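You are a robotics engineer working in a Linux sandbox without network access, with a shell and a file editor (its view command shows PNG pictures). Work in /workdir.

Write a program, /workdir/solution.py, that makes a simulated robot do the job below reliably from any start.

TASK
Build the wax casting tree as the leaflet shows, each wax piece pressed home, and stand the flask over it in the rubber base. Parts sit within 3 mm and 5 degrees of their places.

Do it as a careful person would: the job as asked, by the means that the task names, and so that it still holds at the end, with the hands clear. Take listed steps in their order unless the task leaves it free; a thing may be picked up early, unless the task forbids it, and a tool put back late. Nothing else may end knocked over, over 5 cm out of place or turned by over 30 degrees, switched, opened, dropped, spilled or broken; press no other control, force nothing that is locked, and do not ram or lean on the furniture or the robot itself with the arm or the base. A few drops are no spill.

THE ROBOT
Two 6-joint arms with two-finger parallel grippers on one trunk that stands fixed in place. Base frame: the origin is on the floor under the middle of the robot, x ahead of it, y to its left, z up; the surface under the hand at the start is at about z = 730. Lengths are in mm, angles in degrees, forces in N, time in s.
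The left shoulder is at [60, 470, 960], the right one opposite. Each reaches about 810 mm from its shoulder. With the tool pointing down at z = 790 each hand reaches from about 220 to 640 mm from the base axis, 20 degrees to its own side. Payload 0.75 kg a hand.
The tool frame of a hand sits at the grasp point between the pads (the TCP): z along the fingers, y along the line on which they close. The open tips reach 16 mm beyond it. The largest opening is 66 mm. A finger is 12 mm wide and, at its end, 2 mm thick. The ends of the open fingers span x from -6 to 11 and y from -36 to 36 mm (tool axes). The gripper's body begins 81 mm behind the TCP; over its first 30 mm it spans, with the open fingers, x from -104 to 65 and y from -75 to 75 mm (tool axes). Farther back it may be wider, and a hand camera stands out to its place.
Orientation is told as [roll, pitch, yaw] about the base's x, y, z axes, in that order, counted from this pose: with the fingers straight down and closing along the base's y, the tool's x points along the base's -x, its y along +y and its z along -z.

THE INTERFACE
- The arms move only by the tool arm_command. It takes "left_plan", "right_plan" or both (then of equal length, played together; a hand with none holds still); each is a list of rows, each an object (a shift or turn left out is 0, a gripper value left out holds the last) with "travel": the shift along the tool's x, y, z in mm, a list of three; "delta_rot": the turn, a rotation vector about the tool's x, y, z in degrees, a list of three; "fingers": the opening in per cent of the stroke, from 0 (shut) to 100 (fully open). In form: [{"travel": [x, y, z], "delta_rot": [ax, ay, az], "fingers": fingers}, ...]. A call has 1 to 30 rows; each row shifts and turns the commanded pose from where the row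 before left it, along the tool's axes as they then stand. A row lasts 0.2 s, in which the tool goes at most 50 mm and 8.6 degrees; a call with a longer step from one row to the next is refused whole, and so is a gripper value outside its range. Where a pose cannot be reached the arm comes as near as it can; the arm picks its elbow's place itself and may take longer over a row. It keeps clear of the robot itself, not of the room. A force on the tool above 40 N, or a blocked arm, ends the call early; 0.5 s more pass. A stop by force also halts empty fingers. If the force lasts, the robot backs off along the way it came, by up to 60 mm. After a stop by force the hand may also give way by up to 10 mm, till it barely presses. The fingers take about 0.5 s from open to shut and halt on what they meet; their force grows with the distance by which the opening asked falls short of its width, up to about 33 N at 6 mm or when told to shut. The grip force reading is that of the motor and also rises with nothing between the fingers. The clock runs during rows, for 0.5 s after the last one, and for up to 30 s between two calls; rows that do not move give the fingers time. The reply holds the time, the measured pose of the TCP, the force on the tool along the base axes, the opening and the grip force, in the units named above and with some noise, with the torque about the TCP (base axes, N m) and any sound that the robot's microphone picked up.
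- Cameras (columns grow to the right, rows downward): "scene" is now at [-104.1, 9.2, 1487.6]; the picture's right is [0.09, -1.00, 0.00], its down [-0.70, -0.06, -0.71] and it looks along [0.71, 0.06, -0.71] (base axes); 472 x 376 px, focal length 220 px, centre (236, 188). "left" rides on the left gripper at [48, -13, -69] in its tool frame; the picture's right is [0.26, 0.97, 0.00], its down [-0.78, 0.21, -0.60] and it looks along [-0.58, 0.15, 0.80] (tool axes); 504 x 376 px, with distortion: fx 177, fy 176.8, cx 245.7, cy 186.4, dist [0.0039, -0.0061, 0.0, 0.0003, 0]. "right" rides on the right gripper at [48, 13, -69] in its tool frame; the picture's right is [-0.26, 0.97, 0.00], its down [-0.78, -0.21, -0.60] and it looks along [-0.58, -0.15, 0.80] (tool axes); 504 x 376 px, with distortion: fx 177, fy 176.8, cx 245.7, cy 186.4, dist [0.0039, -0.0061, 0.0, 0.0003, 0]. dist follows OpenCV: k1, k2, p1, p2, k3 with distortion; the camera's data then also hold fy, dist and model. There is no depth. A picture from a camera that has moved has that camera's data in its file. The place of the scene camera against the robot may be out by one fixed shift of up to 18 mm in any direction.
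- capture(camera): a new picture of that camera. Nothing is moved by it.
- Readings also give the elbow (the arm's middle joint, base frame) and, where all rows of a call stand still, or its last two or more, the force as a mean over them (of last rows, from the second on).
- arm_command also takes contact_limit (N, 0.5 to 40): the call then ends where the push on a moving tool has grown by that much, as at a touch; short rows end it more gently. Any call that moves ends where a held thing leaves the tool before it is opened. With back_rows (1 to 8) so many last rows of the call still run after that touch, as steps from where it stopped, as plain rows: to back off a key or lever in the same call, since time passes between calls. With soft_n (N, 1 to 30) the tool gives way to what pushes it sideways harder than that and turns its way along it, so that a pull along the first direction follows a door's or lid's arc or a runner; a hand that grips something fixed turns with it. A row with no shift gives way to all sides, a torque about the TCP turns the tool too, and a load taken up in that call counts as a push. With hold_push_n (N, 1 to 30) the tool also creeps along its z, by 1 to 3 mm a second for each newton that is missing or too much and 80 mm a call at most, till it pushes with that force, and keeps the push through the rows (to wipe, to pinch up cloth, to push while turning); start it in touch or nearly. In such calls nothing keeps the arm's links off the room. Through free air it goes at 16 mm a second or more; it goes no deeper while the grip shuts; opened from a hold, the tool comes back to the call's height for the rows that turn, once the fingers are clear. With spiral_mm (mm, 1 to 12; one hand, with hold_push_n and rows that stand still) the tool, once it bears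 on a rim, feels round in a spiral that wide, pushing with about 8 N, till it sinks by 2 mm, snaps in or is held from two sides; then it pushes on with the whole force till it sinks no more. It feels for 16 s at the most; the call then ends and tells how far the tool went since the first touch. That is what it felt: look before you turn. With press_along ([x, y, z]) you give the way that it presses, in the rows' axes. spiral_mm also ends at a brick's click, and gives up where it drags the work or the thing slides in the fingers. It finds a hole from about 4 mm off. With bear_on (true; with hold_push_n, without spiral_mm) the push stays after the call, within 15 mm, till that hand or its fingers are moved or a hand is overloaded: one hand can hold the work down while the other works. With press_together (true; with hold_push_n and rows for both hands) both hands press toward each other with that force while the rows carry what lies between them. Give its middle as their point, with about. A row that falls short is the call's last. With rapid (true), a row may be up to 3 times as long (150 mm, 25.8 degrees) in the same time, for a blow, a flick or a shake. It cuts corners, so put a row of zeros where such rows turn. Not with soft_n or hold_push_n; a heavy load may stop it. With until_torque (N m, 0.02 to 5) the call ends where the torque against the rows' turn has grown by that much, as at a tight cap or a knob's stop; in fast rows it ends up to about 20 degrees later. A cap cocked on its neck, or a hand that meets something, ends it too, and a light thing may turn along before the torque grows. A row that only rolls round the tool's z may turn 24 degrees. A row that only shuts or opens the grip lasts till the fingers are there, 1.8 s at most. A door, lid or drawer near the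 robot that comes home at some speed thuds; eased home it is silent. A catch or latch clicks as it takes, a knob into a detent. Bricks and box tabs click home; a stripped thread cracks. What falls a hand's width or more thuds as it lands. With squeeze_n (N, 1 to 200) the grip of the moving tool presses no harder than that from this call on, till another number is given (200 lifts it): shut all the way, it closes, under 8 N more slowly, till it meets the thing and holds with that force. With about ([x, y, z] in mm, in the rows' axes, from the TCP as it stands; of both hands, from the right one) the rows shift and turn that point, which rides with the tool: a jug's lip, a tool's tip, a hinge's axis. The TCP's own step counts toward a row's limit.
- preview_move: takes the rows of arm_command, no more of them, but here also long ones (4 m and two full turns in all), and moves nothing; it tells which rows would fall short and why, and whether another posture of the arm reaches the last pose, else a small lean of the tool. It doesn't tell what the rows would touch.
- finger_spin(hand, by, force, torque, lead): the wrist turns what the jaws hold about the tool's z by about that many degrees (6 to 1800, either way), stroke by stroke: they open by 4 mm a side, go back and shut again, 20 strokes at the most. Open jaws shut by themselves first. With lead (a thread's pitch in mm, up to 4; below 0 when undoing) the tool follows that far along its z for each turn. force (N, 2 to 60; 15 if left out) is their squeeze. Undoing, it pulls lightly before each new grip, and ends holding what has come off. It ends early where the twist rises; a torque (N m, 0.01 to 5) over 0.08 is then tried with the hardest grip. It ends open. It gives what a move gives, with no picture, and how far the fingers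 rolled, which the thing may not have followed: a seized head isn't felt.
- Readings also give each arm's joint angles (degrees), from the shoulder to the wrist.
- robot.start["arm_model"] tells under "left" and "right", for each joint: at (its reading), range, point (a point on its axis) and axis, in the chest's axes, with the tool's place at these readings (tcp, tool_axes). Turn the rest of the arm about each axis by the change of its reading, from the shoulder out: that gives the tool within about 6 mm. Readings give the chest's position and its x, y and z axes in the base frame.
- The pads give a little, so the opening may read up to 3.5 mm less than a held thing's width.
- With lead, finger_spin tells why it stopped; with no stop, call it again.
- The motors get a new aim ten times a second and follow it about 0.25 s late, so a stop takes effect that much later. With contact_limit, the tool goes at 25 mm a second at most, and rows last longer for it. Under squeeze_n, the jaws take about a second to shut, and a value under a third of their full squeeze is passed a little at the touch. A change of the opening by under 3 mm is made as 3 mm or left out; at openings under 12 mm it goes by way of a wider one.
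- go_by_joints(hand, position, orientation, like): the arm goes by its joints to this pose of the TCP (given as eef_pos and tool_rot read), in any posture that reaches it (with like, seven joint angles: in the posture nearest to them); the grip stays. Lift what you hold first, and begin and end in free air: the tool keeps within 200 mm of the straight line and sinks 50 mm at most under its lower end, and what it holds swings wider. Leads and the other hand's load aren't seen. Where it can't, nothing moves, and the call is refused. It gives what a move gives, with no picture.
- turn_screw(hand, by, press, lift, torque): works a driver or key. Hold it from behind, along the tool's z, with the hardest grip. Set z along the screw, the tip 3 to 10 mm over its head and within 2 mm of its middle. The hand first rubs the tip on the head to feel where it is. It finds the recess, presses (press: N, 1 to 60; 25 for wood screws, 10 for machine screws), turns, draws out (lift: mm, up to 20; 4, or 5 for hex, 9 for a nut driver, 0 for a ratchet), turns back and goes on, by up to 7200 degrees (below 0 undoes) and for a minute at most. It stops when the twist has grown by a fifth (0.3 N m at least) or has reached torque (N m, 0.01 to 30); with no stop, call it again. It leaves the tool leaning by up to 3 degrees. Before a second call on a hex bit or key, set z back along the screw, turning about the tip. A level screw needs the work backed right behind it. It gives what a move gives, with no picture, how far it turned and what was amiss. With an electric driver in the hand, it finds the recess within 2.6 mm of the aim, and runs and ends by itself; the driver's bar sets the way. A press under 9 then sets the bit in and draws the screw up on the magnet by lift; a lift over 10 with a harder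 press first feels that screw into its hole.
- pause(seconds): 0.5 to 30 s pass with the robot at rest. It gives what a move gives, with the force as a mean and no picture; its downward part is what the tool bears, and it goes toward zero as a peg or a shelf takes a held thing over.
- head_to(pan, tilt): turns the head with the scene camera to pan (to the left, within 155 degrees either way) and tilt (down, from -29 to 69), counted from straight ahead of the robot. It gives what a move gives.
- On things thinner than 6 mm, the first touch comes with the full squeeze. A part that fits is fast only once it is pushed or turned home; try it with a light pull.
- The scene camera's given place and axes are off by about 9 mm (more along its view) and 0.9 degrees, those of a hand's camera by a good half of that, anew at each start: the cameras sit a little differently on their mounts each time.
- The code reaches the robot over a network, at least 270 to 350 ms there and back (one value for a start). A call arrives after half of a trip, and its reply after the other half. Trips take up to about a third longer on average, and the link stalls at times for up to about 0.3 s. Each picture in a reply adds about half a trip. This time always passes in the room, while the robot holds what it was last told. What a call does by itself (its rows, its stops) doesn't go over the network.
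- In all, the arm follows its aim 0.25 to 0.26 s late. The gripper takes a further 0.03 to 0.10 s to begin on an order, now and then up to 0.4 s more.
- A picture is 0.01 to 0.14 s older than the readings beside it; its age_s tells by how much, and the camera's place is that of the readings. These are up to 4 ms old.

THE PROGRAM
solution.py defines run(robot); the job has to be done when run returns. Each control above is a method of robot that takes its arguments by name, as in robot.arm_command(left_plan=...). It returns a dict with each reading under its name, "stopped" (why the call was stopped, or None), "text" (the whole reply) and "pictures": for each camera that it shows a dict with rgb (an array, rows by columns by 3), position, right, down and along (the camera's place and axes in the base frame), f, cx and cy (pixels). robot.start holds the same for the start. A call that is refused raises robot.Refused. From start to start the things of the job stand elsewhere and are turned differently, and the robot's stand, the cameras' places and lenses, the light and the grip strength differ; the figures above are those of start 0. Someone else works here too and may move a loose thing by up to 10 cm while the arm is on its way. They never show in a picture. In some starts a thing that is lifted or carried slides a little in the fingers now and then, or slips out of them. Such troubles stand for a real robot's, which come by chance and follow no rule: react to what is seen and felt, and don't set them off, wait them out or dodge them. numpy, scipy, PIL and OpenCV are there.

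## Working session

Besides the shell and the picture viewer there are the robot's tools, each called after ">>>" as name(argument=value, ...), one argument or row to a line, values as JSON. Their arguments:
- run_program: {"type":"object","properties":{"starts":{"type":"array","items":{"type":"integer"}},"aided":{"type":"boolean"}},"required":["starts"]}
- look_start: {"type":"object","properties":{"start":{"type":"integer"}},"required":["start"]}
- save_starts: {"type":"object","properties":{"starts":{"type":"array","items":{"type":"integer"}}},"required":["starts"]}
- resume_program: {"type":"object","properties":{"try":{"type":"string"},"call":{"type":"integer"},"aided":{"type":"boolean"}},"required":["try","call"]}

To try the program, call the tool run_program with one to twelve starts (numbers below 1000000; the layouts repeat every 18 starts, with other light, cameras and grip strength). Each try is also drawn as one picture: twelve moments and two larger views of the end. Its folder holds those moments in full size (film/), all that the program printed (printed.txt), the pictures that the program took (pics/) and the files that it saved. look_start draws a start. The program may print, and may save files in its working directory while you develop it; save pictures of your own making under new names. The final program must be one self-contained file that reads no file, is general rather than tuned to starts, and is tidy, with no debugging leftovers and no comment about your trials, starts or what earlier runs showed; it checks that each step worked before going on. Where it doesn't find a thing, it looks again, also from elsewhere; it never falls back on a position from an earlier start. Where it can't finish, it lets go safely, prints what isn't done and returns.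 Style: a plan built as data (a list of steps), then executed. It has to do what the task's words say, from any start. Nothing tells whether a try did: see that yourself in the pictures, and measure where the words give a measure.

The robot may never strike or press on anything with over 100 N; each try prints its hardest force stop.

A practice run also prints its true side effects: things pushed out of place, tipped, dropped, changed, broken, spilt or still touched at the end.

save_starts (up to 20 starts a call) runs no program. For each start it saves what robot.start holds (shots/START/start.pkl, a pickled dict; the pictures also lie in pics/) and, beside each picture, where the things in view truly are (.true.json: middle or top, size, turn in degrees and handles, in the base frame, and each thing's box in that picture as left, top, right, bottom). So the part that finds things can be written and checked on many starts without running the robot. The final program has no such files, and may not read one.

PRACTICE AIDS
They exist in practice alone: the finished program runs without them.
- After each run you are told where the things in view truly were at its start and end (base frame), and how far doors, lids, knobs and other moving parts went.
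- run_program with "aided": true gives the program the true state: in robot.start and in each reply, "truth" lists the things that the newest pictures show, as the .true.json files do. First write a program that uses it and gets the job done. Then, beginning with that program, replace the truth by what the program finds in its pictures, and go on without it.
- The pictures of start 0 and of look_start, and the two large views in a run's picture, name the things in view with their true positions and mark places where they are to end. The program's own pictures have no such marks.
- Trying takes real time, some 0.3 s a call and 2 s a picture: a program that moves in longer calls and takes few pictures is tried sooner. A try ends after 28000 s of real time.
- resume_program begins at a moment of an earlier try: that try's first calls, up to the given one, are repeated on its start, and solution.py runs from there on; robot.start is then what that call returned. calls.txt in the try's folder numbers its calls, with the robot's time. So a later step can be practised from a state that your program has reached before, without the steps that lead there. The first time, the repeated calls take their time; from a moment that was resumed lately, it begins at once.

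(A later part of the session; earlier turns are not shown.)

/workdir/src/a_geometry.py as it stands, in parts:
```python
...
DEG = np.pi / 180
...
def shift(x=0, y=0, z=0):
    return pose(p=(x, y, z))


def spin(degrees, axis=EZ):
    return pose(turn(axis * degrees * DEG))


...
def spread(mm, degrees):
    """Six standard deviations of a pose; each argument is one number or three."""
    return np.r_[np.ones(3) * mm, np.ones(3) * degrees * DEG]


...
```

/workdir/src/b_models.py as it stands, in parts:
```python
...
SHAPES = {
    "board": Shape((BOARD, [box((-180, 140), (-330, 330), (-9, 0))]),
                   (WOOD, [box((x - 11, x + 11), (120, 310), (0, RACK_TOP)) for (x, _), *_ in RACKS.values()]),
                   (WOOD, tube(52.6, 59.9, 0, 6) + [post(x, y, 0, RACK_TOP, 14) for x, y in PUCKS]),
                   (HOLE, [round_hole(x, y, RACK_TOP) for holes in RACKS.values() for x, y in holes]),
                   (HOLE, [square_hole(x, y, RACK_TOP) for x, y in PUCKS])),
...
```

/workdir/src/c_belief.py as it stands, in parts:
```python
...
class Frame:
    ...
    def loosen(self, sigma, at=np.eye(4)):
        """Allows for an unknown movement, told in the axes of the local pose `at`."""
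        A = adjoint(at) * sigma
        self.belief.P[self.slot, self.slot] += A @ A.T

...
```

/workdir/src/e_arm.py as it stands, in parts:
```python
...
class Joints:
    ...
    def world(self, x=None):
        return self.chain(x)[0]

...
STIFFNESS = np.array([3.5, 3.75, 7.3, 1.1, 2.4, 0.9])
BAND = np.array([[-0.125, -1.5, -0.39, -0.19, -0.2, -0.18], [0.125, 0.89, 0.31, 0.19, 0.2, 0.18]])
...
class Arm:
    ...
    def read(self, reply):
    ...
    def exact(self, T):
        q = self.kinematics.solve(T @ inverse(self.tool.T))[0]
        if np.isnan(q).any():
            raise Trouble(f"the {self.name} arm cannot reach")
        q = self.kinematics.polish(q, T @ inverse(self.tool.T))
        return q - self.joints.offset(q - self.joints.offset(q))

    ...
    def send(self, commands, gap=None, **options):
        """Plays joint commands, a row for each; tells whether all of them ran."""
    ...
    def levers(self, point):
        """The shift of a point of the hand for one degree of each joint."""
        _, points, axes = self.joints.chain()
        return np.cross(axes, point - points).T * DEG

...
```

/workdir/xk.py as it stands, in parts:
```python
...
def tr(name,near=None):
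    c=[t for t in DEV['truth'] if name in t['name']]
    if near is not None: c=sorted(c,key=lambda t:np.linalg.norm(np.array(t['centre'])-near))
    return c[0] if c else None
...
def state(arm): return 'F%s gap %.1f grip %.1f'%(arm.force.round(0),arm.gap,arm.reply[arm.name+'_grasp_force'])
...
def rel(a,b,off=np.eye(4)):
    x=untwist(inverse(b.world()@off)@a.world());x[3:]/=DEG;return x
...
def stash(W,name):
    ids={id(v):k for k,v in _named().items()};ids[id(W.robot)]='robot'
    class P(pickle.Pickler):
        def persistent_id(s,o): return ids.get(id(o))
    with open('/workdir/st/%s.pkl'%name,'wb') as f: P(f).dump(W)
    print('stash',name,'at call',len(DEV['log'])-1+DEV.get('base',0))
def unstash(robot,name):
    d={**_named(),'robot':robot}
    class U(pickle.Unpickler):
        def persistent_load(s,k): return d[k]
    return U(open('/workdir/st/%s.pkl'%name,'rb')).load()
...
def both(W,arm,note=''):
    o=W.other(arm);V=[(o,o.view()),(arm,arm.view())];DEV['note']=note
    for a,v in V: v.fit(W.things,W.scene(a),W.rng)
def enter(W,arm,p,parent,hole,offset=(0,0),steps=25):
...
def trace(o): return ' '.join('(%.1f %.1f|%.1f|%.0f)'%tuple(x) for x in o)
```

```bash
cd /workdir; cat src/e_arm.py src/f_world.py src/g_motion.py
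```

```text
# ---------------------------------------------------------------------------------------- arms

JOINTS = [0, 1, 3, 4, 5, 6]
TOOL_DOWN = np.diag([-1.0, 1.0, -1.0])
FULL_GAP = 66.0


def picture_pose(picture):
    axes = np.c_[picture["right"], picture["down"], picture["along"]]
    return pose(Rotation.from_matrix(axes).as_matrix(), picture["position"])


def within_limits(q):
    return ((q > [-120, -60, 21, -150, 12, -168]) & (q < [120, 67, 150, 150, 120, 168])).all(-1)


class Kinematics:
    """A six-joint arm with a spherical wrist, as the robot's own model describes it."""

    def __init__(self, model, chest):
        self.at, self.range = np.array(model["at"])[JOINTS], np.array(model["range"])[JOINTS]
        self.points, self.axes = np.array(model["point"])[JOINTS] + chest, unit(np.array(model["axis"])[JOINTS])
        self.tool = pose(Rotation.from_matrix(np.array(model["tool_axes"]).T).as_matrix(), model["tcp"] + chest)
        self.tool, self.points, self.axes = self.chain(np.zeros(6))
        self.at = np.zeros(6)
        self.shoulder, elbow, wrist = self.points[[1, 2, 4]]
        self.upper, self.fore = elbow - self.shoulder, wrist - elbow
        self.wrist = carry(inverse(self.tool), wrist)
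        self.signs = np.sign([self.axes[0, 2], self.axes[3] @ self.fore, self.axes[5] @ self.fore])

    def chain(self, q):
        """The tool's pose and each joint's point and axis."""
        T, points, axes = np.eye(4), [], []
        for point, axis, angle in zip(self.points, self.axes, (q - self.at) * DEG):
            points.append(carry(T, point))
            axes.append(T[:3, :3] @ axis)
            R = turn(axis * angle)
            T = T @ pose(R, point - R @ point)
        return T @ self.tool, np.array(points), np.array(axes)

    def forward(self, q):
        return self.chain(q)[0]

    def solve(self, poses):
        """Joint angles, elbow up and wrist bent down, for tool poses; NaN where out of reach."""
        poses = np.reshape(poses, (-1, 4, 4))
        x, y, z = (poses[:, :3, :3] @ self.wrist + poses[:, :3, 3] - self.shoulder).T
        a, b, far = np.linalg.norm(self.upper), np.linalg.norm(self.fore), np.sqrt(x * x + y * y + z * z)
        rise, azimuth = np.arctan2(z, np.hypot(x, y)), np.arctan2(y, x)
        upper = rise + np.arccos(np.clip((a * a + far * far - b * b) / (2 * a * far), -1, 1))
        fore = rise - np.arccos(np.clip((b * b + far * far - a * a) / (2 * b * far), -1, 1))
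        shoulder = np.arctan2(self.upper[2], self.upper[0]) - upper
        pitch = np.arctan2(self.fore[2], self.fore[0]) - fore
        forearm = Rotation.from_euler("ZY", np.c_[azimuth, pitch])
        wrist = forearm.inv() * Rotation.from_matrix(poses[:, :3, :3] @ self.tool[:3, :3].T)
        roll, bend, spin_ = wrist.as_euler("ZYZ").T
        q = np.c_[azimuth * self.signs[0], shoulder, pitch - shoulder,
                  roll * self.signs[1], bend, spin_ * self.signs[2]] / DEG
        q[far > a + b - 1] = np.nan
        return q

    def polish(self, q, T, rounds=2):
        """Newton steps that bring joint angles onto a tool pose."""
        for _ in range(rounds):
            now, points, axes = self.chain(q)
            J = np.vstack([np.cross(axes, now[:3, 3] - points).T, 200 * axes.T])
            error = np.r_[T[:3, 3] - now[:3, 3], 200 * Rotation.from_matrix(T[:3, :3] @ now[:3, :3].T).as_rotvec()]
            q = q + J.T @ np.linalg.solve(J @ J.T + 25 * np.eye(6), error) / DEG
        return q


class Joints:
    """The end of an arm's chain: the joint readings, their offsets and their flex under gravity."""

    def __init__(self, belief, kinematics):
        self.belief, self.kinematics = belief, kinematics
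        self.q, self.errors = np.zeros(6), np.zeros(10)
        self.slot = belief.add(self, np.r_[np.full(6, 1.3), np.full(4, 0.5)] * DEG)
        self.cache = None, None

    def absorb(self, x):
        self.errors = self.errors + x / DEG

    def effects(self, q):
        """The change of each joint angle for each error."""
        upper, fore = np.sin(q[1] * DEG), np.sin((q[1] + q[2]) * DEG)
        ahead, (roll, bend) = np.cos((q[1] + q[2]) * DEG), q[3:5] * DEG
        hand = fore * np.cos(bend) + ahead * np.sin(bend) * np.cos(roll)
        loads = [(0.6 * upper + 0.4 * fore + 0.1 * hand), 0.8 * fore + 0.2 * hand,
                 -fore * np.sin(bend) * np.sin(roll), fore * np.cos(bend) * np.cos(roll) + ahead * np.sin(bend)]
        return np.c_[np.eye(6), np.eye(6)[:, 1:5] * loads]

    def offset(self, q):
        return self.effects(q) @ self.errors

    def chain(self, x=None):
        q = self.q + self.effects(self.q) @ (self.errors if x is None else self.errors + x[self.slot] / DEG)
        if not np.array_equal(q, self.cache[0]):
            self.cache = q, self.kinematics.chain(q)
        return self.cache[1]

    def world(self, x=None):
        return self.chain(x)[0]

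    def jacobian(self):
        _, points, axes = self.chain()
        J = np.zeros((6, len(self.belief.P)))
        J[:, self.slot] = np.vstack([np.cross(points, axes).T, axes.T]) @ self.effects(self.q)
        return J


# Each joint is a spring (N m a degree) between its aim and its angle. Within a band of lag (degrees)
# friction holds it and it only creeps (time constant in s); the readings show a share of that friction.
STIFFNESS = np.array([3.5, 3.75, 7.3, 1.1, 2.4, 0.9])
BAND = np.array([[-0.125, -1.5, -0.39, -0.19, -0.2, -0.18], [0.125, 0.89, 0.31, 0.19, 0.2, 0.18]])
CREEP = np.array([10, 50, 10, 12, 12, 12])
FRICTION_SHOWN = 0.57
NUDGES = np.array(list(itertools.product(range(-3, 4), repeat=3)))
WANDER = spread(0.5, 0.15)
FINGERS = [finger(side) for side in (-1, 1)]
FINGER_COVERS = [finger(side, grow=0.9) for side in (-1, 1)]
HOUSING = Shape((ROBOT, [box((-27, 27), (-76, 76), (-128, -81)), box((-104, -20), (-23, 23), (-155, -88)),
                         post(0, 0, -235, -128, 32, sides=8)]))
LINK = Shape((ROBOT, [post(0, 0, -20, 320, 32, sides=8)]))


def finger_balls(shape):
    """Balls (x, y, z, radius) that trace the surface of a finger."""
    balls = []
    for part in shape.parts:
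        low, high = part.reshape(2, 4, 3)
        for share in np.linspace(0, 1, 10 if part[:, 2].max() > 0 else 2, endpoint=False):
            corners = low + share * (high - low)
            balls += [[*(a + b) / 2, 0] for a, b in itertools.combinations_with_replacement(corners, 2)]
    return np.unique(np.round(balls, 2), axis=0)


FINGER_BALLS = [finger_balls(shape) for shape in FINGERS]
HOUSING_BALLS = np.array([[x, y, z, 14] for x in (-14, 14) for y in range(-64, 65, 16) for z in (-94, -115)]
                         + [[x, y, z, 15] for x in (-91, -68, -40) for y in (-10, 10) for z in (-103, -124, -142)]
                         + [[0, 0, z, 36] for z in (-150, -175, -200)], float)


class Arm:
    """One arm with its gripper and camera."""

    def __init__(self, robot, name, belief):
        self.robot, self.name, self.belief = robot, name, belief
        start = robot.start
        self.kinematics = Kinematics(start["arm_model"][name], np.array(start["chest position"]))
        self.joints = Joints(belief, self.kinematics)
        self.tool = Frame(belief, self.joints, np.eye(4), WANDER)
        self.fingers = [Body(belief, "finger", shape, self.tool, np.eye(4)) for shape in FINGERS]
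        self.covers = [Body(belief, "finger", shape, self.tool, np.eye(4)) for shape in FINGER_COVERS]
        self.links = [Body(belief, "link", LINK, None, np.eye(4)) for _ in range(2)]
        self.housing = Body(belief, "housing", HOUSING, self.tool, np.eye(4))
        self.parts, self.held = self.covers + [self.housing] + self.links, None
        self.read(start)
        self.mount = inverse(self.kinematics.forward(self.q)) @ picture_pose(start["pictures"][name])
        self.camera = Frame(belief, self.tool, self.mount, spread((3, 3, 8), 0.5))
        self.command = self.q.copy()

    @property
    def q(self):
        return self.joints.q

    def read(self, reply):
        R = Rotation.from_euler("xyz", reply[self.name + "_tool_rot"], degrees=True).as_matrix() @ TOOL_DOWN
        angles = np.array(reply[self.name + "_joint angles"])[JOINTS]
        self.moved_to(self.kinematics.polish(angles, pose(R, reply[self.name + "_eef_pos"])))
        self.gap = reply[self.name + "_finger_gap"]
        self.force = np.array(reply.get(self.name + "_mean force", reply[self.name + "_force"]))
        _, points, axes = self.joints.chain()
        torques = np.cross(axes, points[4] - points) @ self.force / 1000 + axes @ reply[self.name + "_torque"]
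        self.lag = -torques / (FRICTION_SHOWN * STIFFNESS)
        for side, plain, cover in zip((-1, 1), self.fingers, self.covers):
            plain.T = cover.T = shift(y=side * self.gap / 2)

    def moved_to(self, q):
        """Takes new joint readings; what was learnt of the local error fades with the distance."""
        kept, slot, P = np.exp(-np.linalg.norm(q - self.q) / 60), self.tool.slot, self.belief.P
        P[slot, :] *= kept
        P[:, slot] *= kept
        self.tool.loosen(WANDER * np.sqrt(1 - kept ** 2))
        self.tool.T, self.joints.q = twist(kept * untwist(self.tool.T)), q
        _, points, axes = self.joints.chain()
        for link, a, b in zip(self.links, points[[1, 2]], points[[2, 4]]):
            link.T = pose(np.c_[np.cross(axes[1], unit(b - a)), axes[1], unit(b - a)], a)

    def view(self):
        picture = self.robot.capture(camera=self.name)["pictures"][self.name]
        self.moved_to(self.kinematics.polish(self.q, picture_pose(picture) @ inverse(self.mount)))
        return View(picture, self.camera)

    def pose_at(self, q):
        return self.kinematics.forward(q + self.joints.offset(q)) @ self.tool.T

    def angles_for(self, poses):
        """The joint readings at which the tool truly stands at these poses; NaN where it cannot."""
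        q = self.kinematics.solve(poses @ inverse(self.tool.T)) - self.joints.offset(self.q)
        q[~within_limits(q)] = np.nan
        return q

    def exact(self, T):
        q = self.kinematics.solve(T @ inverse(self.tool.T))[0]
        if np.isnan(q).any():
            raise Trouble(f"the {self.name} arm cannot reach")
        q = self.kinematics.polish(q, T @ inverse(self.tool.T))
        return q - self.joints.offset(q - self.joints.offset(q))

    def balls(self, q, gap, load):
        """Points and radii that cover the arm and the points of its load."""
        T, points, _ = self.kinematics.chain(q + self.joints.offset(q))
        x, y, z = self.camera.T[:3, 3]
        local = np.vstack([FINGER_BALLS[0] - [0, gap / 2, 0, 0], FINGER_BALLS[1] + [0, gap / 2, 0, 0], HOUSING_BALLS,
                           [[self.mount[0, 3] + 6, self.mount[1, 3], self.mount[2, 3] - 7, 15], [x, y, z, 4]],
                           np.c_[load, np.zeros(len(load))]])
        links = np.vstack([np.linspace(points[4], points[2], 8), np.linspace(points[2], points[1], 8)[1:5]])
        return (np.vstack([carry(T @ self.tool.T, local[:, :3]), links]),
                np.r_[local[:, 3], np.full(len(links), 38)])

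    def send(self, commands, gap=None, **options):
        """Plays joint commands, a row for each; tells whether all of them ran."""
        rows, last = [], self.kinematics.forward(self.command)
        for command in commands:
            goal = self.kinematics.forward(command)
            step = untwist(inverse(last) @ goal)
            count = int(max(np.linalg.norm(step[:3]) / 49, np.linalg.norm(step[3:]) / DEG / 8.4)) + 1
            for left in range(count, 0, -1):
                step = untwist(inverse(last) @ goal) / left
                step[:3] = step[:3].round(1)
                rows.append({"travel": step[:3].tolist(), "delta_rot": (step[3:] / DEG).tolist()})
                last = last @ twist(step)
        if gap is not None:
            rows[0]["fingers"] = float(np.clip(100 * gap / FULL_GAP, 0, 100))
        self.command = np.array(commands[-1])
        return self.play(rows, last, **options)

    def play(self, rows, goal, **options):
        for first in range(0, len(rows), 30):
            self.reply = self.robot.arm_command(**{self.name + "_plan": rows[first:first + 30]}, **options)
            self.read(self.reply)
            if self.reply["stopped"] or "out of reach" in self.reply["text"]:
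                self.command = self.q.copy()
                return False
        self.command = self.kinematics.polish(self.command, goal)
        return True

    def follow(self, path, gap=None, relax=True, **options):
        """Moves along a joint path, aiming ahead of each joint by as much as its friction needs."""
        aims, lag = [], np.clip(self.command - self.q, *BAND)
        for before, q in zip([self.q, *path], path):
            lag = np.clip(lag + (q - before) * 20, *BAND)
            aims.append(q + lag)
        done = self.send(aims + [aims[-1]] + [path[-1] if relax else aims[-1]] * 3, gap, **options)
        self.trim()
        return done

    def trim(self):
        """In free air the force readings tell where the joints are really aimed."""
        if (np.abs(self.lag - np.clip(self.lag, *BAND)) < 0.4).all():
            self.command += 0.4 * (self.q + self.lag - self.command)

    def levers(self, point):
        """The shift of a point of the hand for one degree of each joint."""
        _, points, axes = self.joints.chain()
        return np.cross(axes, point - points).T * DEG

    def nudge(self, point, error, weights, seconds=2.0):
        """Shifts the aim so that slip and creep will carry a point of the hand by `error`.

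        The aim is not turned, as the robot follows small turns only coarsely.
        """
        T, _, axes = self.joints.chain()
        per_mm = np.linalg.inv(np.vstack([self.levers(T[:3, 3]), axes.T]))[:, :3]
        lag, best = (self.lag + self.command - self.q) / 2, np.zeros(3)
        for size in (3, 1, 0.3, 0.1):
            shifts = best + size * NUDGES
            lags = lag + shifts @ per_mm.T
            moves = lags - np.clip(lags, *BAND) * np.exp(-seconds / CREEP)
            misses = (moves @ self.levers(point).T - error) * weights
            best = shifts[((misses ** 2).sum(1) + 0.01 * (shifts ** 2).sum(1)).argmin()]
        self.expected = moves[((misses ** 2).sum(1) + 0.01 * (shifts ** 2).sum(1)).argmin()] @ self.levers(point).T
        self.shifted = best
        travel = (best @ T[:3, :3]).round(1)
        goal = self.kinematics.forward(self.command) @ shift(*travel)
        self.play([{"travel": travel.tolist()}, {}, {}], goal)
        self.trim()

    def grip(self, gap, rest=3):
        self.send([self.command] * rest, gap)

    def glide(self, a, b, speed=30):
        """A joint path from a to b that starts and ends gently; speed is in mm a row."""
        step = untwist(inverse(self.kinematics.forward(a)) @ self.kinematics.forward(b))
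        length = max(np.linalg.norm(step[:3]), 5.5 * np.linalg.norm(step[3:]) / DEG, 4.5 * np.abs(b - a).max())
        share = np.linspace(0, 1, int(1.3 * length / speed) + 3)[1:]
        return list(a + np.outer(share - 0.6 * np.sin(2 * np.pi * share) / (2 * np.pi), b - a))

    def line(self, A, B, step=5):
        """A joint path along the straight line between two tool poses."""
        count = int(np.linalg.norm(A[:3, 3] - B[:3, 3]) / step) + 1
        return [self.exact(between(A, B, share)) for share in np.linspace(0, 1, count + 1)[1:]]


def lean(azimuth, tilt, roll=0):
    """The tool pointing down, tilted towards an azimuth with its camera beneath, then rolled."""
    return spin(azimuth) @ spin(-tilt, EY) @ pose(TOOL_DOWN) @ spin(roll)


# --------------------------------------------------------------------------------------- world

class World:
    """The robot and what it knows of the things on the table."""

    def __init__(self, robot):
        self.robot, self.belief, self.rng = robot, Belief(), np.random.default_rng(0)
        self.left, self.right = self.arms = [Arm(robot, name, self.belief) for name in ("left", "right")]
        self.things, self.fixtures = [], [self.body("platform", None, np.eye(4))]

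    def body(self, name, parent, T, sigma=None):
        return Body(self.belief, name, SHAPES[name], parent, T, sigma)

    def add(self, name, parent, T, sigma):
        self.things.append(self.body(name, parent, T, sigma))
        return self.things[-1]

    def lay_out(self, T, sigma):
        """Enters the board and all that has a fixed place on it."""
        self.board = self.add("board", None, T, sigma)
        self.base = self.add("base", self.board, np.eye(4), spread((0.6, 0.6, 0.1), (0.1, 0.1, 1)))
        self.fixtures += [self.body(name, self.board, np.eye(4)) for name in ("table", "leaflet")]
        self.pieces = {name: [self.add(name, self.board, shift(x, y, RACK_TOP - PEG), spread(0.2, (0.5, 0.5, 1)))
                              for x, y in holes] for name, holes in RACKS.items()}

    def other(self, arm):
        return self.right if arm is self.left else self.left

    def scene(self, eye=None):
        parts = [part for arm in self.arms for part in arm.parts if arm is not eye or part not in arm.links]
        return self.things + self.fixtures + parts

    def look(self, arm, needed=()):
        self.view = arm.view()
        return self.view.fit(self.things, self.scene(arm), self.rng, needed)


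# -------------------------------------------------------------------------------------- motion

class Room:
    """The free space of an arm, at one opening and with its load, among all that stands still."""

    def __init__(self, world, arm, gap, load=None, spare=(), extra=()):
        other = world.other(arm)
        if load is None and arm.held:
            load = arm.held.shape, arm.held.T
        bodies = [body for body in world.things + world.fixtures if body not in spare and body is not arm.held]
        self.solids = [(body.shape, inverse(body.world()), 0) for body in bodies]
        self.solids += [(body.shape, inverse(body.world()), 12) for body in other.parts]
        self.solids += [(shape, inverse(T), 0) for shape, T in extra]
        self.arm, self.gap, self.rng = arm, gap, world.rng
        self.load = np.zeros((0, 3)) if load is None else carry(load[1], load[0].probes)

    def at(self, q, within=15):
        if np.isnan(q).any():
            return -np.inf
        points, radii = self.arm.balls(q, self.gap, self.load)
        return min(shape.clearance(carry(T, points), radii + margin, within) for shape, T, margin in self.solids)

    def free(self, corners, need):
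        """Whether a joint path keeps its distance; near its ends less room will do."""
        ends = [(q, self.at(q) - 0.5) for q in (corners[0], corners[-1])]
        for a, b in zip(corners, corners[1:]):
            count = int(np.abs(b - a).max() / 1.2) + 2
            for q in self.rng.permutation(np.linspace(a, b, count)):
                least = min(need, *(room + 1.5 * np.abs(q - end).max() for end, room in ends))
                if self.at(q, need + 1) < least:
                    return False
        return True

    def route(self, start, goal):
        """The corners of a free joint path: straight, over the top, or by way of chance postures."""
        raised = np.array([0, -1.0, 0, 0, 0, 0])
        ways = [[]] + [[start + a * raised, goal + b * raised] for a, b in
                       [(3, 3), (8, 3), (3, 8), (8, 8), (14, 8), (8, 14), (14, 14), (22, 22), (30, 30)]]
        for _ in range(60):
            a, b = self.rng.uniform(2, 25, 2)
            middle = start + self.rng.random() * (goal - start) + self.rng.normal([0, -20, 10, 0, 0, 0], 18)
            middle[3:] = (start[3:] + goal[3:]) / 2
            if within_limits(middle):
                ways.append([start + a * raised, middle, goal + b * raised])
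        for need in (14, 7):
            for way in ways:
                if self.free([start, *way, goal], need):
                    return [start, *way, goal]
        raise Trouble(f"no free way for the {self.arm.name} arm")


def travel(world, arm, goal, gap=None, speed=35):
    """Takes an arm to a posture round all obstacles; an empty hand goes to the given opening."""
    for _ in range(3):
        corners = Room(world, arm, max(arm.gap, gap or 0)).route(arm.q, goal)
        path = [q for a, b in zip(corners, corners[1:]) for q in arm.glide(a, b, speed)]
        if arm.follow(path, gap):
            return
    raise Trouble(f"the {arm.name} arm is blocked")
```

```bash
cd /workdir; cat xk.py; cat x9.py; cat dev.py; cat mk.sh; cat show.py env.py
```

```text
# shared experiment helpers (development only)
import os
def tr(name,near=None):
    c=[t for t in DEV['truth'] if name in t['name']]
    if near is not None: c=sorted(c,key=lambda t:np.linalg.norm(np.array(t['centre'])-near))
    return c[0] if c else None
def setup(robot,base,red,green,flask):
    W=World(robot);W.lay_out(shift(*base,739),spread((2,2,1),(.1,.1,.5)))
    W.red,W.green=[W.add(n,W.board,shift(p[0],p[1],0)@spin(p[2]),spread((2,2,.1),(.3,.3,3))) for n,p in(('red',red),('green',green))]
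    W.fixtures.append(W.body('flask',W.board,shift(*flask,0)))
    for a in W.arms:
        View(robot.start['pictures'][a.name],a.camera).fit(a.fingers,a.fingers,W.rng)
    return W
def err(arm,T): 
    E=arm.tool.world();return np.r_[E[:3,3]-T[:3,3],Rotation.from_matrix(E[:3,:3]@T[:3,:3].T).as_rotvec()/DEG]
def goline(arm,T,step=4,**k): return arm.follow(arm.line(arm.tool.world(),T,step),**k)
def state(arm): return 'F%s gap %.1f grip %.1f'%(arm.force.round(0),arm.gap,arm.reply[arm.name+'_grasp_force'])
def look(W,a,note=''):
    DEV['note']=note;W.look(a);return DEV['fits'][-1]
def rel(a,b,off=np.eye(4)):
    x=untwist(inverse(b.world()@off)@a.world());x[3:]/=DEG;return x
def closeups(W,obs,thing,dirs,dist=65,at=None,need=6):
    "observer poses that put the thing at `dist` from the camera, seen from given (azimuth, elevation)"
    room=Room(W,obs,obs.gap);c=thing.middle if at is None else at;out=[]
    for az,el in dirs:
        best=None
        for d in (dist,dist+15,dist+30,dist+50,dist+80):
            eye=c+d*np.array([np.cos(az*DEG)*np.cos(el*DEG),np.sin(az*DEG)*np.cos(el*DEG),np.sin(el*DEG)])
            Ts=np.array([lean(a,t,r) for a in range(-180,180,15) for t in range(0,100,10) for r in(0,)])
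            Ts[:,:3,3]=eye-Ts[:,:3,:3]@obs.camera.T[:3,3];Q=obs.angles_for(Ts)
            v=np.einsum('nji,j->ni',(Ts@obs.camera.T)[:,:3,:3],c-eye);u=v[:,:2]/v[:,2:]
            ok=(v[:,2]>0)&(abs(u[:,0])<1.0)&(u[:,1]>-.65)&(u[:,1]<-.1)&~np.isnan(Q[:,0])
            for i in sorted(np.flatnonzero(ok),key=lambda i:np.hypot(*u[i])):
                if room.at(Q[i])>need: best=Q[i];break
            if best is not None: break
        if best is not None: out.append((az,el,d,best))
    return out
import pickle
def _named():
    g=globals();d={'class:'+k:v for k,v in g.items() if isinstance(v,type) and v.__module__==World.__module__}
    d.update({'shape:'+k:v for k,v in SHAPES.items()});d.update({'f%d'%i:v for i,v in enumerate(FINGERS+FINGER_COVERS+[HOUSING,LINK])});return d
def stash(W,name):
    ids={id(v):k for k,v in _named().items()};ids[id(W.robot)]='robot'
    class P(pickle.Pickler):
        def persistent_id(s,o): return ids.get(id(o))
    with open('/workdir/st/%s.pkl'%name,'wb') as f: P(f).dump(W)
    print('stash',name,'at call',len(DEV['log'])-1+DEV.get('base',0))
def unstash(robot,name):
    d={**_named(),'robot':robot}
    class U(pickle.Unpickler):
        def persistent_load(s,k): return d[k]
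    return U(open('/workdir/st/%s.pkl'%name,'rb')).load()
def spiral(arm,mm=3,push=15,rows=3):
    down=arm.tool.world()[:3,:3].T@-EZ
    arm.reply=arm.robot.arm_command(**{arm.name+'_plan':[{}]*rows},hold_push_n=push,spiral_mm=mm,press_along=down.tolist());arm.read(arm.reply);arm.command=arm.q.copy()
def observer(W,obs,point,want,dist=(130,150,175,200)):
    room=Room(W,obs,obs.gap);C=[]
    for az in range(-180,180,15):
        for el in(20,30,40):
            for d in dist:
                s=np.array([np.cos(az*DEG)*np.cos(el*DEG),np.sin(az*DEG)*np.cos(el*DEG),np.sin(el*DEG)])
                for t in(10,25,40):
                    for da in(-25,0,25):
                        T=lean(az+180+da,t);T[:3,3]=point+d*s-T[:3,:3]@obs.camera.T[:3,3];C.append((abs(wrap(az-want))+d*.5+el*.3+abs(da)*.2,T))
    C.sort(key=lambda c:c[0]);Q=obs.angles_for(np.array([c[1] for c in C]))
    for q,c in zip(Q,C):
        if room.at(q)>12: return q
def both(W,arm,note=''):
    o=W.other(arm);V=[(o,o.view()),(arm,arm.view())];DEV['note']=note
    for a,v in V: v.fit(W.things,W.scene(a),W.rng)
def enter(W,arm,p,parent,hole,offset=(0,0),steps=25):
    out=[];stuck=0
    for i in range(steps):
        e=carry(parent.world()@hole,[*offset,PEG])-p.position;off=np.hypot(*e[:2]);h=-e[2]
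        out.append((*(-e[:2]+carry(parent.world()@hole,[*offset,0])[:2]-carry(parent.world()@hole,[0,0,0])[:2]),h,arm.force[2]))
        if h<-2.5: break
        stuck=stuck+1 if h<.6 and len(out)>1 and out[-2][2]-h<.15 and arm.force[2]>4.5 else 0
        if stuck>=2: break
        e[2]=np.clip((-4 if off<.45 or (h<.3 and off<.9) else 1.5)-h,-1.2 if h<3 else -3,2)
        arm.nudge(p.position,e,np.array([1,1,.5]))
        if i%4==1: both(W,arm,'enter')
    return np.array(out)
def trace(o): return ' '.join('(%.1f %.1f|%.1f|%.0f)'%tuple(x) for x in o)
def run(robot):
    W=unstash(robot,'red_hover');L,R=W.arms;p=W.red;hole=shift(z=13)@spin(180)
    for a in W.arms: a.read(robot.pause(seconds=.5))
    for b in W.things: b.shape=SHAPES[b.name]
    for off in[(0,0),(.8,0),(0,.8),(-.8,0),(0,-.8),(1.4,0),(0,1.4)]:
        o=enter(W,L,p,W.base,hole,off);print(off,len(o),trace(o[-6:]))
        goline(L,shift(z=16-rel(p,W.base,hole)[2])@L.tool.world());p.loosen(spread(.2,.7),shift(z=39));both(W,L)
        goline(L,shift(z=13)@W.base.world()@hole@inverse(p.T),relax=False);both(W,L)
    print(tr('red'),tr('base'))

# ---- development wrapper (never part of the final program)
import pickle as _pk, traceback as _tb, time as _tm
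np.set_printoptions(suppress=True,precision=2,linewidth=160)
DEV={'log':[],'fits':[],'note':''}
class _Tap:
    def __init__(s,r): s._r=r;s.start=r.start;s.Refused=r.Refused;DEV['log'].append(('start',{},r.start))
    def __getattr__(s,n):
        def f(**k):
            o=getattr(s._r,n)(**k);DEV['log'].append((n,k,o));DEV['last']=o
            if o.get('truth'): DEV['truth']=o['truth']
            if n=='arm_command':
                ex=[l for l in o['text'].split('\n') if l and not l.startswith(('left_','right_','time','chest','head','right joints allow','left joints allow','stops so'))]
                if ex or o['stopped']: print('  ! call',len(DEV['log'])-1,o['stopped'],ex)
            return o
        return f
_fit=View.fit
def _fit2(s,wanted,scene,rng,needed=()):
    t=_tm.process_time();ok=_fit(s,wanted,scene,rng,needed);t=_tm.process_time()-t
    pts=[]
    for o in s.outlines(wanted,scene):
        P,m,_=s.linearize(o,inverse(s.camera.world())@o.body.world());e,w=s.edges(P,m,o.contrast,1.5);pts.append((o.body.name,P.astype(np.float32),(w*(np.abs(e)<1)).astype(np.float16)))
    call=max([i for i,l in enumerate(DEV['log']) if any(p['rgb'] is s.rgb for p in l[2].get('pictures',{}).values())],default=-1)
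    DEV['fits'].append(dict(call=call,rgb=s.rgb,ok=ok,pts=pts,note=DEV['note'],t=t,sur=getattr(s,'surprise',0),cam=s.camera.world(),sup=[(b.name,round(float(b.support),2),int(b.samples)) for b in wanted if b.samples],poses=[(b.name,b.world()) for b in scene]))
    return ok
View.fit=_fit2
_run=run
def run(robot):
    try: _run(_Tap(robot))
    except Exception: print(_tb.format_exc()[-1500:])
    _pk.dump(DEV,open('dev.pkl','wb'))
#!/bin/bash
# usage: mk.sh [experiment.py]  -> solution.py with the dev wrapper ; mk.sh final -> clean
cd /workdir
if [ "$1" = final ]; then cat src/*.py > solution.py; else cat src/*.py xk.py $1 dev.py > solution.py; fi
python3 -c "import ast;ast.parse(open('solution.py').read())" && wc -l solution.py
from env import *
def overlay(f,k=1,box=None,names=None,flip=True,gamma=.8):
    im=(255*(f['rgb']/255)**gamma).astype(np.uint8);im=cv2.resize(im,None,fx=k,fy=k,interpolation=cv2.INTER_CUBIC)
    for n,P,w in f['pts']:
        if names is not None and n not in names: continue
        for p,x in zip(P,w): cv2.circle(im,tuple(np.round(((p+.5)*k-.5)*8).astype(int).tolist()),4 if k<2 else 6,(0,255,255) if x>.4 else (255,0,255),-1,cv2.LINE_AA,3)
    if box is not None:
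        im=np.pad(im,((600,600),(600,600),(0,0)));b=(np.array(box)*k+600).astype(int);im=im[b[1]:b[3],b[0]:b[2]]
    im=rot(im) if flip and f['rgb'].shape[1]>480 else np.ascontiguousarray(im)
    cv2.putText(im,'%s %s %s'%(f['call'],f['note'],'' if f['ok'] else 'FAIL'),(4,14),0,.45,(255,255,255))
    return im
def around(f,name,k=3,r=60,**kw):
    P=[p for n,p,w in f['pts'] if n==name];c=max(P,key=len).mean(0) if P else np.array([246,215])
    return overlay(f,k,np.r_[c-r,c+r].round(),**kw)
def summary(f): return '%s %s ok=%d t=%.2f sur=%.0f '%(f['call'],f['note'],f['ok'],f['t'],f['sur'])+' '.join('%s:%.2f/%d'%s for s in f['sup'])
import glob,pickle,sys,time
exec(''.join(open(f).read() for f in sorted(glob.glob('/workdir/src/*.py'))))
from tools import up,save,grid,plot,rot,rd
np.set_printoptions(suppress=True,precision=2,linewidth=160)
def dev(run): return pickle.load(open(glob.glob(f'/workdir/runs/{run}*/dev.pkl')[0],'rb'))
def toolpose(r,h): return pose(Rotation.from_euler('xyz',r[h+'_tool_rot'],degrees=True).as_matrix()@TOOL_DOWN,r[h+'_eef_pos'])
def series(D,h):
    S=D['log'][0][2];K=Kinematics(S['arm_model'][h],np.array(S['chest position']));C=toolpose(S,h);out=[]
    for i,(n,k,r) in enumerate(D['log']):
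        if n!='arm_command' or h+'_plan' not in k: continue
        for row in k[h+'_plan']: C=C@twist(np.r_[row['travel'],np.radians(row['delta_rot'])])
        raw=np.array(r[h+'_joint angles'])[JOINTS];q=K.polish(raw,toolpose(r,h));c=K.polish(K.solve(C)[0],C)
        T,P,A=K.chain(q);tau=np.cross(A,T[:3,3]-P)@r[h+'_force']/1000+A@r[h+'_torque']
        if r['stopped']: C=toolpose(r,h)
        out.append(dict(i=i,t=r['time_s'],raw=raw,q=q,c=c,tau=tau,F=np.array(r[h+'_force']),p=T[:3,3]))
    return {k:np.array([o[k] for o in out]) for k in out[0]}
def series2(D,h):
    S=D['log'][0][2];K=Kinematics(S['arm_model'][h],np.array(S['chest position']));C=toolpose(S,h);out=[]
    for i,(n,k,r) in enumerate(D['log']):
        if h+'_eef_pos' not in r: continue
        for row in k.get(h+'_plan',[]): C=C@twist(np.r_[np.round(row.get('travel',[0]*3),1),np.radians(row.get('delta_rot',[0]*3))])
        raw=np.array(r[h+'_joint angles'])[JOINTS];q=K.polish(raw,toolpose(r,h));c=K.polish(K.solve(C)[0],C)
        T,P,A=K.chain(q);F=np.array(r.get(h+'_mean force',r[h+'_force']));M=np.array(r[h+'_torque']);Jv=np.cross(A,P[4]-P)/1000
        if r.get('stopped'): C=toolpose(r,h)
        out.append(dict(i=i,t=r['time_s'],raw=raw,q=q,c=c,tau=Jv@F+A@M,F=F,M=M,p=T[:3,3],Jv=Jv,A=A))
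    return {k:np.array([o[k] for o in out]) for k in out[0]}
```

```bash
cd /workdir; cat runs/018_start12/printed.txt | head -150; ls st runs; cat x3.py x4.py
```

```text
(0, 0) 25 (0.3 -0.1|1.3|-1) (0.2 -0.0|0.6|-1) (-0.1 0.2|-0.2|-0) (0.0 -0.5|-0.0|1) (-0.4 -0.5|-0.5|0) (0.1 -0.4|-0.9|1)
(0.8, 0) 14 (-1.5 0.4|1.1|1) (-1.2 0.2|1.5|1) (-1.1 0.2|-0.1|1) (-1.0 0.3|-1.2|2) (-0.5 -0.0|-1.7|5) (-0.9 0.5|-2.5|2)
(0, 0.8) 20 (0.4 -1.4|0.3|2) (-0.1 -0.6|-0.1|0) (0.4 -1.3|0.1|2) (0.3 -1.1|-0.8|1) (-0.1 -0.9|-1.3|1) (-0.5 0.0|-4.4|2)
(-0.8, 0) 25 (0.4 1.4|0.5|-2) (0.5 1.5|0.9|-2) (0.9 -0.2|1.7|0) (0.5 -0.5|1.5|-0) (1.3 0.7|0.7|-1) (0.9 1.4|0.4|-2)
(0, -0.8) 8 (-0.7 0.3|0.8|2) (-0.2 0.5|0.5|2) (-0.3 0.4|-0.6|2) (-0.3 0.5|-1.5|3) (0.1 0.2|-2.4|3) (0.3 -0.2|-2.8|3)
(1.4, 0) 25 (-1.2 0.2|1.3|-1) (-0.8 -0.0|1.3|-1) (-1.1 -0.2|1.1|-2) (-1.7 0.2|0.3|-1) (-1.2 0.0|-0.5|0) (-1.0 -0.1|-0.7|1)
(0, 1.4) 25 (-0.2 -1.6|1.5|0) (-0.1 -1.7|1.3|0) (-0.2 -1.8|-0.2|1) (-0.2 -1.6|-0.4|1) (0.4 -1.4|-1.4|3) (0.7 -1.4|-1.5|3)
{'name': 'red wax tier', 'centre': [468.0, -28.0, 787.0], 'size': [64.0, 64.0, 46.0], 'yaw': 180.0, 'tilt': 1, 'foot_top_z': [763.0, 810.0]} {'name': 'rubber sprue base', 'centre': [470.0, -30.0, 750.0], 'size': [104.0, 104.0, 22.0], 'yaw': -90.0, 'tilt': 0, 'foot_top_z': [739.0, 761.0]}
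runs:
002_start1
003_start0
004_start15
005_start15
005_start3
006_start14
007_start14
007_start32
007_start50
008_start12
008_start30
009_start12
010_start12
011_start12
012_start12
013_start12
014_start12
015_start12
016_start12
017_start12
018_start12

st:
red_hover.pkl
def run(robot):
    W=setup(robot,(470,-30),(-137,29,-168),(-19,-321,-56),(-6,-177));L,R=W.arms
    travel(W,R,R.exact(shift(330,-330,930)@lean(0,10)))
    for T in (shift(400,200,880)@lean(-50,20),shift(380,270,830)@lean(-90,30)):
        travel(W,L,L.exact(T));look(W,L,'far')
    for name,h in(('ring',32),('leaf',33),('fan',34)):
        p=W.pieces[name][0];hole=shift(*RACKS[name][0],5)
        G=shift(0,0,h)@lean(-90,45)@shift(-3,0,-11)
        goal=lambda h=0:shift(z=h)@W.board.world()@hole@G
        travel(W,L,L.exact(goal(25)),gap=24);look(W,L,'hover')
        goline(L,goal());look(W,L,'at')
        L.grip(0,4);print(name,state(L));look(W,L,'shut')
        p.attach(L.tool);L.held=p;p.loosen(spread(.5,1.5))
        goline(L,goal(25));look(W,L,'up')
        travel(W,L,L.exact(shift(270,-20,900)@lean(-90,45)));look(W,L,'mid')
        for az,el,d,q in closeups(W,R,p,[(180,0),(180,25),(-150,10),(-120,10),(-90,10),(0,10),(-30,20)],55):
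            try: travel(W,R,q)
            except Trouble as e: print(e);continue
            f=look(W,R,'%s %d %d %d'%(name,az,el,d))
        travel(W,R,R.exact(shift(330,-330,930)@lean(0,10)))
        goal=lambda h=0:shift(z=h)@W.board.world()@hole@inverse(p.T)
        travel(W,L,L.exact(goal(25)));look(W,L,'back')
        for h in(12,11,11):
            goline(L,goal(h));look(W,L,'h');print(rel(p,W.board,hole))
        goline(L,goal(0));look(W,L,'in');print(rel(p,W.board,hole),state(L),tr(name,p.middle))
        L.grip(24);p.attach(W.board);L.held=None;p.loosen(spread(.5,1.5))
        goline(L,shift(z=25)@L.tool.world());look(W,L,'free');print(rel(p,W.board,hole),tr(name,p.middle))
def run(robot):
    W=setup(robot,(470,-30),(-137,29,-168),(-19,-321,-56),(-6,-177));L,R=W.arms
    for T in (shift(380,-280,930)@lean(30,10),shift(330,-130,860)@lean(50,25)):
        travel(W,R,R.exact(T));look(W,R,'far')
    travel(W,R,R.exact(shift(280,-230,930)@lean(50,25)))
    for T in (shift(400,200,880)@lean(-50,20),shift(330,70,830)@lean(-70,30)):
        travel(W,L,L.exact(T));look(W,L,'far')
    p=W.red
    G=spin(180)@shift(0,0,39)@lean(-70,30)@shift(-3,0,-11)
    goal=lambda h=0:shift(z=h)@p.world()@G
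    travel(W,L,L.exact(goal(25)),gap=30);look(W,L,'hover')
    goline(L,goal());look(W,L,'at');print(err(L,goal()))
    L.grip(0,4);print(state(L));p.loosen(spread(.5,2),shift(z=39));look(W,L,'shut');print(tr('red'))
    p.attach(L.tool);L.held=p;p.loosen(spread(.5,1.5),shift(z=39))
    goline(L,shift(z=30)@L.tool.world());look(W,L,'up');print(tr('red'),rel(p,L.tool,inverse(G)))
    hole=shift(z=13)@spin(180)
    goal=lambda h=0:shift(z=h)@W.base.world()@hole@inverse(p.T)
    travel(W,L,L.exact(goal(25)));look(W,L,'back')
    travel(W,R,observer(W,R,W.base.position+[0,0,25],-160));look(W,R,'obs')
    for h in(15,13):
        goline(L,goal(h));look(W,L,'h');look(W,R,'obs');print(rel(p,W.base,hole),p.doubt(W.base)[:3])
    stash(W,'red_hover')
    spiral(L);p.loosen(spread(.5,2),shift(z=39));look(W,L,'sp');look(W,R,'obs');print(rel(p,W.base,hole),state(L),tr('red'),tr('base'))
```

View /workdir/start0/pics/000_scene.png

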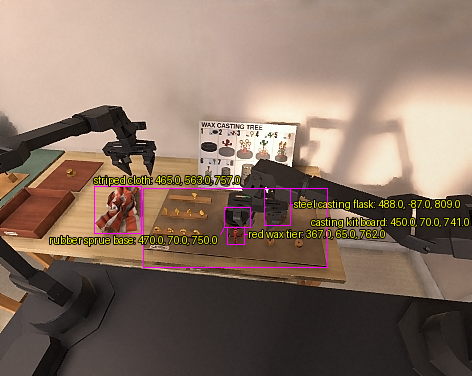

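```bash
cd /workdir; nproc; free -g; cat x7.py x8.py; cat runs/013_start12/calls.txt | tail -5; ls -la --time-style=full-iso runs/007_*/printed.txt
```

```text
2
               total        used        free      shared  buff/cache   available
Mem:               3           0           3           0           0           3
Swap:              0           0           0
def run(robot):
    B=Belief();L=Arm(robot,'left',B)
    T=shift(420,70,790)@lean(-90,45);q=L.exact(T)
    L.follow(L.glide(L.q,L.exact(shift(z=80)@T))+L.glide(L.exact(shift(z=80)@T),q),gap=0)
    for i in range(14):
        L.send([L.command+[0,.6,0,0,0,0]]*3)
        if L.force[2]>6: break
    q0=L.q.copy();c0=L.command.copy();_,P,A=L.kinematics.chain(q0);tip=carry(L.tool.world(),[3,0,16]);Jv=np.cross(A,tip-P)/1000
    k=np.array([2.5,2.1,4.3,1,1.7,1])
    for F in [(0,0,-4),(0,0,-8),(0,0,-12),(0,0,-16),(0,0,-20),(4,0,-20),(-4,0,-20),(0,4,-20),(0,-4,-20),(4,4,-20),(-4,-4,-20),(0,0,-20),(0,0,-12),(0,0,-5)]:
        c=c0+Jv@F/k;L.send(list(np.linspace(L.command,c,5)[1:])+[c]*3);print(F,L.force,(L.q-q0),carry(L.tool.world(),[3,0,16])-tip)
    L.send([c0-[0,5,0,0,0,0]]*2)
def run(robot):
    B=Belief();L=Arm(robot,'left',B);rng=np.random.default_rng(0)
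    for k,(p,l) in enumerate([((470,0,850),(-90,45)),((440,-57,830),(-90,45)),((497,-30,860),(-90,35))]):
        T=shift(*p)@lean(*l);tip=lambda:carry(L.tool.world(),[25,0,25]);goal=carry(T,[25,0,25])
        L.follow(L.glide(L.q,L.exact(shift(0,60,70)@T)),gap=5)
        L.follow(L.glide(L.q,L.exact(shift(0,0,25)@T))+L.line(shift(0,0,25)@T,shift(0,0,6)@T),relax=False)
        print('arrive',tip()-goal,L.lag)
        for i in range(16):
            e=goal-tip();off=np.hypot(*e[:2]);z=tip()[2]-goal[2]
            e[2]=max(2-z,-2) if off>.3 and z>0 else max(min(2-z,0),-2)-.6
            L.nudge(tip(),e,np.array([1,1,.4]));print('%d'%i,L.shifted.round(1),L.expected.round(1),(tip()-goal).round(1),L.lag.round(1))
26 59.5 s capture
27 60.6 s capture
28 80.8 s arm_command
29 81.2 s capture
30 82.4 s capture
-rw-r--r-- 1 agent agent 5049 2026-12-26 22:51:50.627070334 +0000 runs/007_start14/printed.txt
-rw-r--r-- 1 agent agent 5091 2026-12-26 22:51:48.995070408 +0000 runs/007_start32/printed.txt
-rw-r--r-- 1 agent agent 5060 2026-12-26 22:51:52.283070260 +0000 runs/007_start50/printed.txt
```

```bash
cd /workdir; cat > x10.py <<'EOF'
def press(W,arm,p,parent,hole,forces):
    q0=arm.q.copy();T0=arm.tool.world()
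    for f in forces:
        h=rel(p,parent,hole)[2]
        lev=arm.levers(p.position)/DEG/1000
        q=arm.exact(shift(z=-min(h,3))@arm.exact_pose) if 0 else arm.exact(shift(z=-(T0[2,3]-arm.tool.world()[2,3])-min(max(h,0),2))@T0)
        tau=lev.T@np.array([0,0,-f])
        c=q+tau/STIFFNESS+np.clip(tau*3,*BAND)*.7
        arm.send(list(np.linspace(arm.command,c,3)[1:])+[c]*3)
        print(f,rel(p,parent,hole),state(arm))
def run(robot):
    W=unstash(robot,'red_hover');L,R=W.arms;p=W.red;hole=shift(z=13)@spin(180)
    for a in W.arms: a.read(robot.pause(seconds=.5))
    for b in W.things: b.shape=SHAPES[b.name]
    o=enter(W,L,p,W.base,hole,(0,0),40);print(len(o),trace(o[-6:]))
    press(W,L,p,W.base,hole,[3,6,9,12,15,18,21,24,27,30]);p.loosen(spread(.5,2),shift(z=39));both(W,L,'pressed');print(rel(p,W.base,hole),tr('red'),tr('base'))
    L.send(list(np.linspace(L.command,L.q,4)[1:])+[L.q]*2);print(state(L));stash(W,'red_in')
    q=L.q.copy();lev=L.levers(p.position)/DEG/1000
    for f in(2,4,6):
        tau=lev.T@np.array([0,0,f]);L.send([q+tau/STIFFNESS+np.clip(tau*3,*BAND)*.7]*4);print('pull',f,rel(p,W.base,hole),state(L))
    both(W,L,'pull');print(tr('red'),tr('base'))
EOF
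./mk.sh x10.py
```

```text
1114 solution.py
```

>>> resume_program(
  try="013_start12",
  call=27,
  aided=true,
)

```text
start 12: the program ran to its end; ended at 176 s after 80 calls; force stops 0; side effects: wax lower is still touched; picture: runs/019_start12/film.png
truly, at the start (base frame, mm): steel casting flask middle [464.0, -207.0, 809.0], turned 14.0 degrees; red wax tier middle [333.0, -1.0, 762.0], turned -168.0 degrees; green wax tier middle [451.0, -351.0, 766.0], turned -56.0 degrees; beeswax ring middle [360.0, 260.0, 762.0], turned -90.0 degrees; beeswax ring middle [360.0, 210.0, 762.0], turned -90.0 degrees; beeswax ring middle [360.0, 160.0, 762.0], turned -90.0 degrees; beeswax ring middle [360.0, 110.0, 762.0], turned -90.0 degrees; beeswax leaf middle [450.0, 260.0, 765.0], turned -90.0 degrees; beeswax leaf middle [450.0, 210.0, 765.0], turned -90.0 degrees; beeswax leaf middle [450.0, 160.0, 765.0], turned -90.0 degrees; beeswax leaf middle [450.0, 110.0, 765.0], turned -90.0 degrees; rubber sprue base middle [470.0, -30.0, 750.0], turned -90.0 degrees; casting kit board middle [450.0, -30.0, 741.0], turned -90.0 degrees; striped cloth middle [465.0, 463.0, 757.0], its own corners [[564.0, 511.0, 748.0], [596.0, 466.0, 744.0], [375.0, 345.0, 730.0], [369.0, 514.0, 730.0]], 29% lying open
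truly, at the end (base frame, mm): steel casting flask middle [464.0, -207.0, 809.0], turned 14.0 degrees; red wax tier middle [470.0, -32.0, 779.0], turned -179.0 degrees; green wax tier middle [451.0, -351.0, 766.0], turned -56.0 degrees; beeswax ring middle [360.0, 110.0, 762.0], turned -90.0 degrees; beeswax leaf middle [450.0, 260.0, 765.0], turned -90.0 degrees; beeswax leaf middle [450.0, 210.0, 765.0], turned -90.0 degrees; beeswax leaf middle [450.0, 160.0, 765.0], turned -90.0 degrees; rubber sprue base middle [470.0, -31.0, 754.0], turned -88.0 degrees; casting kit board middle [450.0, -30.0, 741.0], turned -90.0 degrees; casting tree leaflet middle [728.0, -30.0, 863.0], turned -90.0 degrees
40 (0.4 -0.5|1.7|0) (0.4 -0.2|1.2|0) (0.2 -0.0|1.0|-1) (0.3 -0.1|0.9|-0) (-0.4 0.4|-0.9|0) (-0.2 -0.0|-1.8|1)
3 [ 0.67 -0.48  4.94  0.87  2.15 -0.59] F[-3.  2.  5.] gap 12.2 grip 23.2
6 [ 0.88 -1.02  1.74  0.8   2.04 -0.45] F[ 3. -3.  7.] gap 12.2 grip 22.8
9 [ 0.52 -1.11  0.05  0.88  2.15 -0.51] F[-7.  7. 12.] gap 12.2 grip 22.7
  ! call 66 None ['heard: snap']
12 [ 0.61 -0.68 -0.55  1.01  2.09 -0.56] F[-1.  0. 14.] gap 12.2 grip 22.9
15 [ 0.58 -0.66 -0.56  1.03  2.01 -0.52] F[-5.  5. 16.] gap 12.2 grip 23.2
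18 [ 0.2  -0.8  -0.75  0.9   2.06 -0.46] F[ 1. -0. 20.] gap 12.2 grip 23.1
21 [-0.04 -0.48 -0.75  1.02  2.01 -0.41] F[ 4. -4. 24.] gap 12.2 grip 22.5
24 [-0.14 -0.72 -0.95  0.89  2.08 -0.15] F[-5.  6. 26.] gap 12.2 grip 23.2
27 [-0.21 -0.89 -1.65  1.    2.09 -0.36] F[ 6. -6. 29.] gap 12.2 grip 22.9
30 [  1.45  -7.17 -16.92  -0.35   1.39  -0.43] F[ 5. -4. 24.] gap 10.4 grip 22.4
[  1.75  -6.38 -16.61  -0.31   1.42  -0.47] {'name': 'red wax tier', 'centre': [469.0, -29.0, 774.0], 'size': [64.0, 64.0, 46.0], 'yaw': 179.0, 'tilt': 2, 'foot_top_z': [750.0, 798.0]} {'name': 'rubber sprue base', 'centre': [469.0, -29.0, 750.0], 'size': [104.0, 104.0, 22.0], 'yaw': -90.0, 'tilt': 0, 'foot_top_z': [739.0, 761.0]}
F[-3.  5.  3.] gap 10.4 grip 22.8
stash red_in at call 75
pull 2 [  0.88  -4.24 -14.27  -0.09   1.69  -0.36] F[ 3. -3. -4.] gap 10.4 grip 22.7
pull 4 [  0.98  -4.05 -13.47  -0.09   1.69  -0.46] F[ 2. -2. -5.] gap 10.7 grip 23.0
pull 6 [  0.81  -3.28 -12.37  -0.01   1.79  -0.71] F[ 1. -1. -7.] gap 10.7 grip 23.2
{'name': 'red wax tier', 'centre': [470.0, -32.0, 779.0], 'size': [64.0, 64.0, 46.0], 'yaw': -179.0, 'tilt': 3, 'foot_top_z': [754.0, 803.0]} {'name': 'rubber sprue base', 'centre': [470.0, -31.0, 754.0], 'size': [104.0, 104.0, 22.0], 'yaw': -88.0, 'tilt': 3, 'foot_top_z': [740.0, 768.0]}
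```

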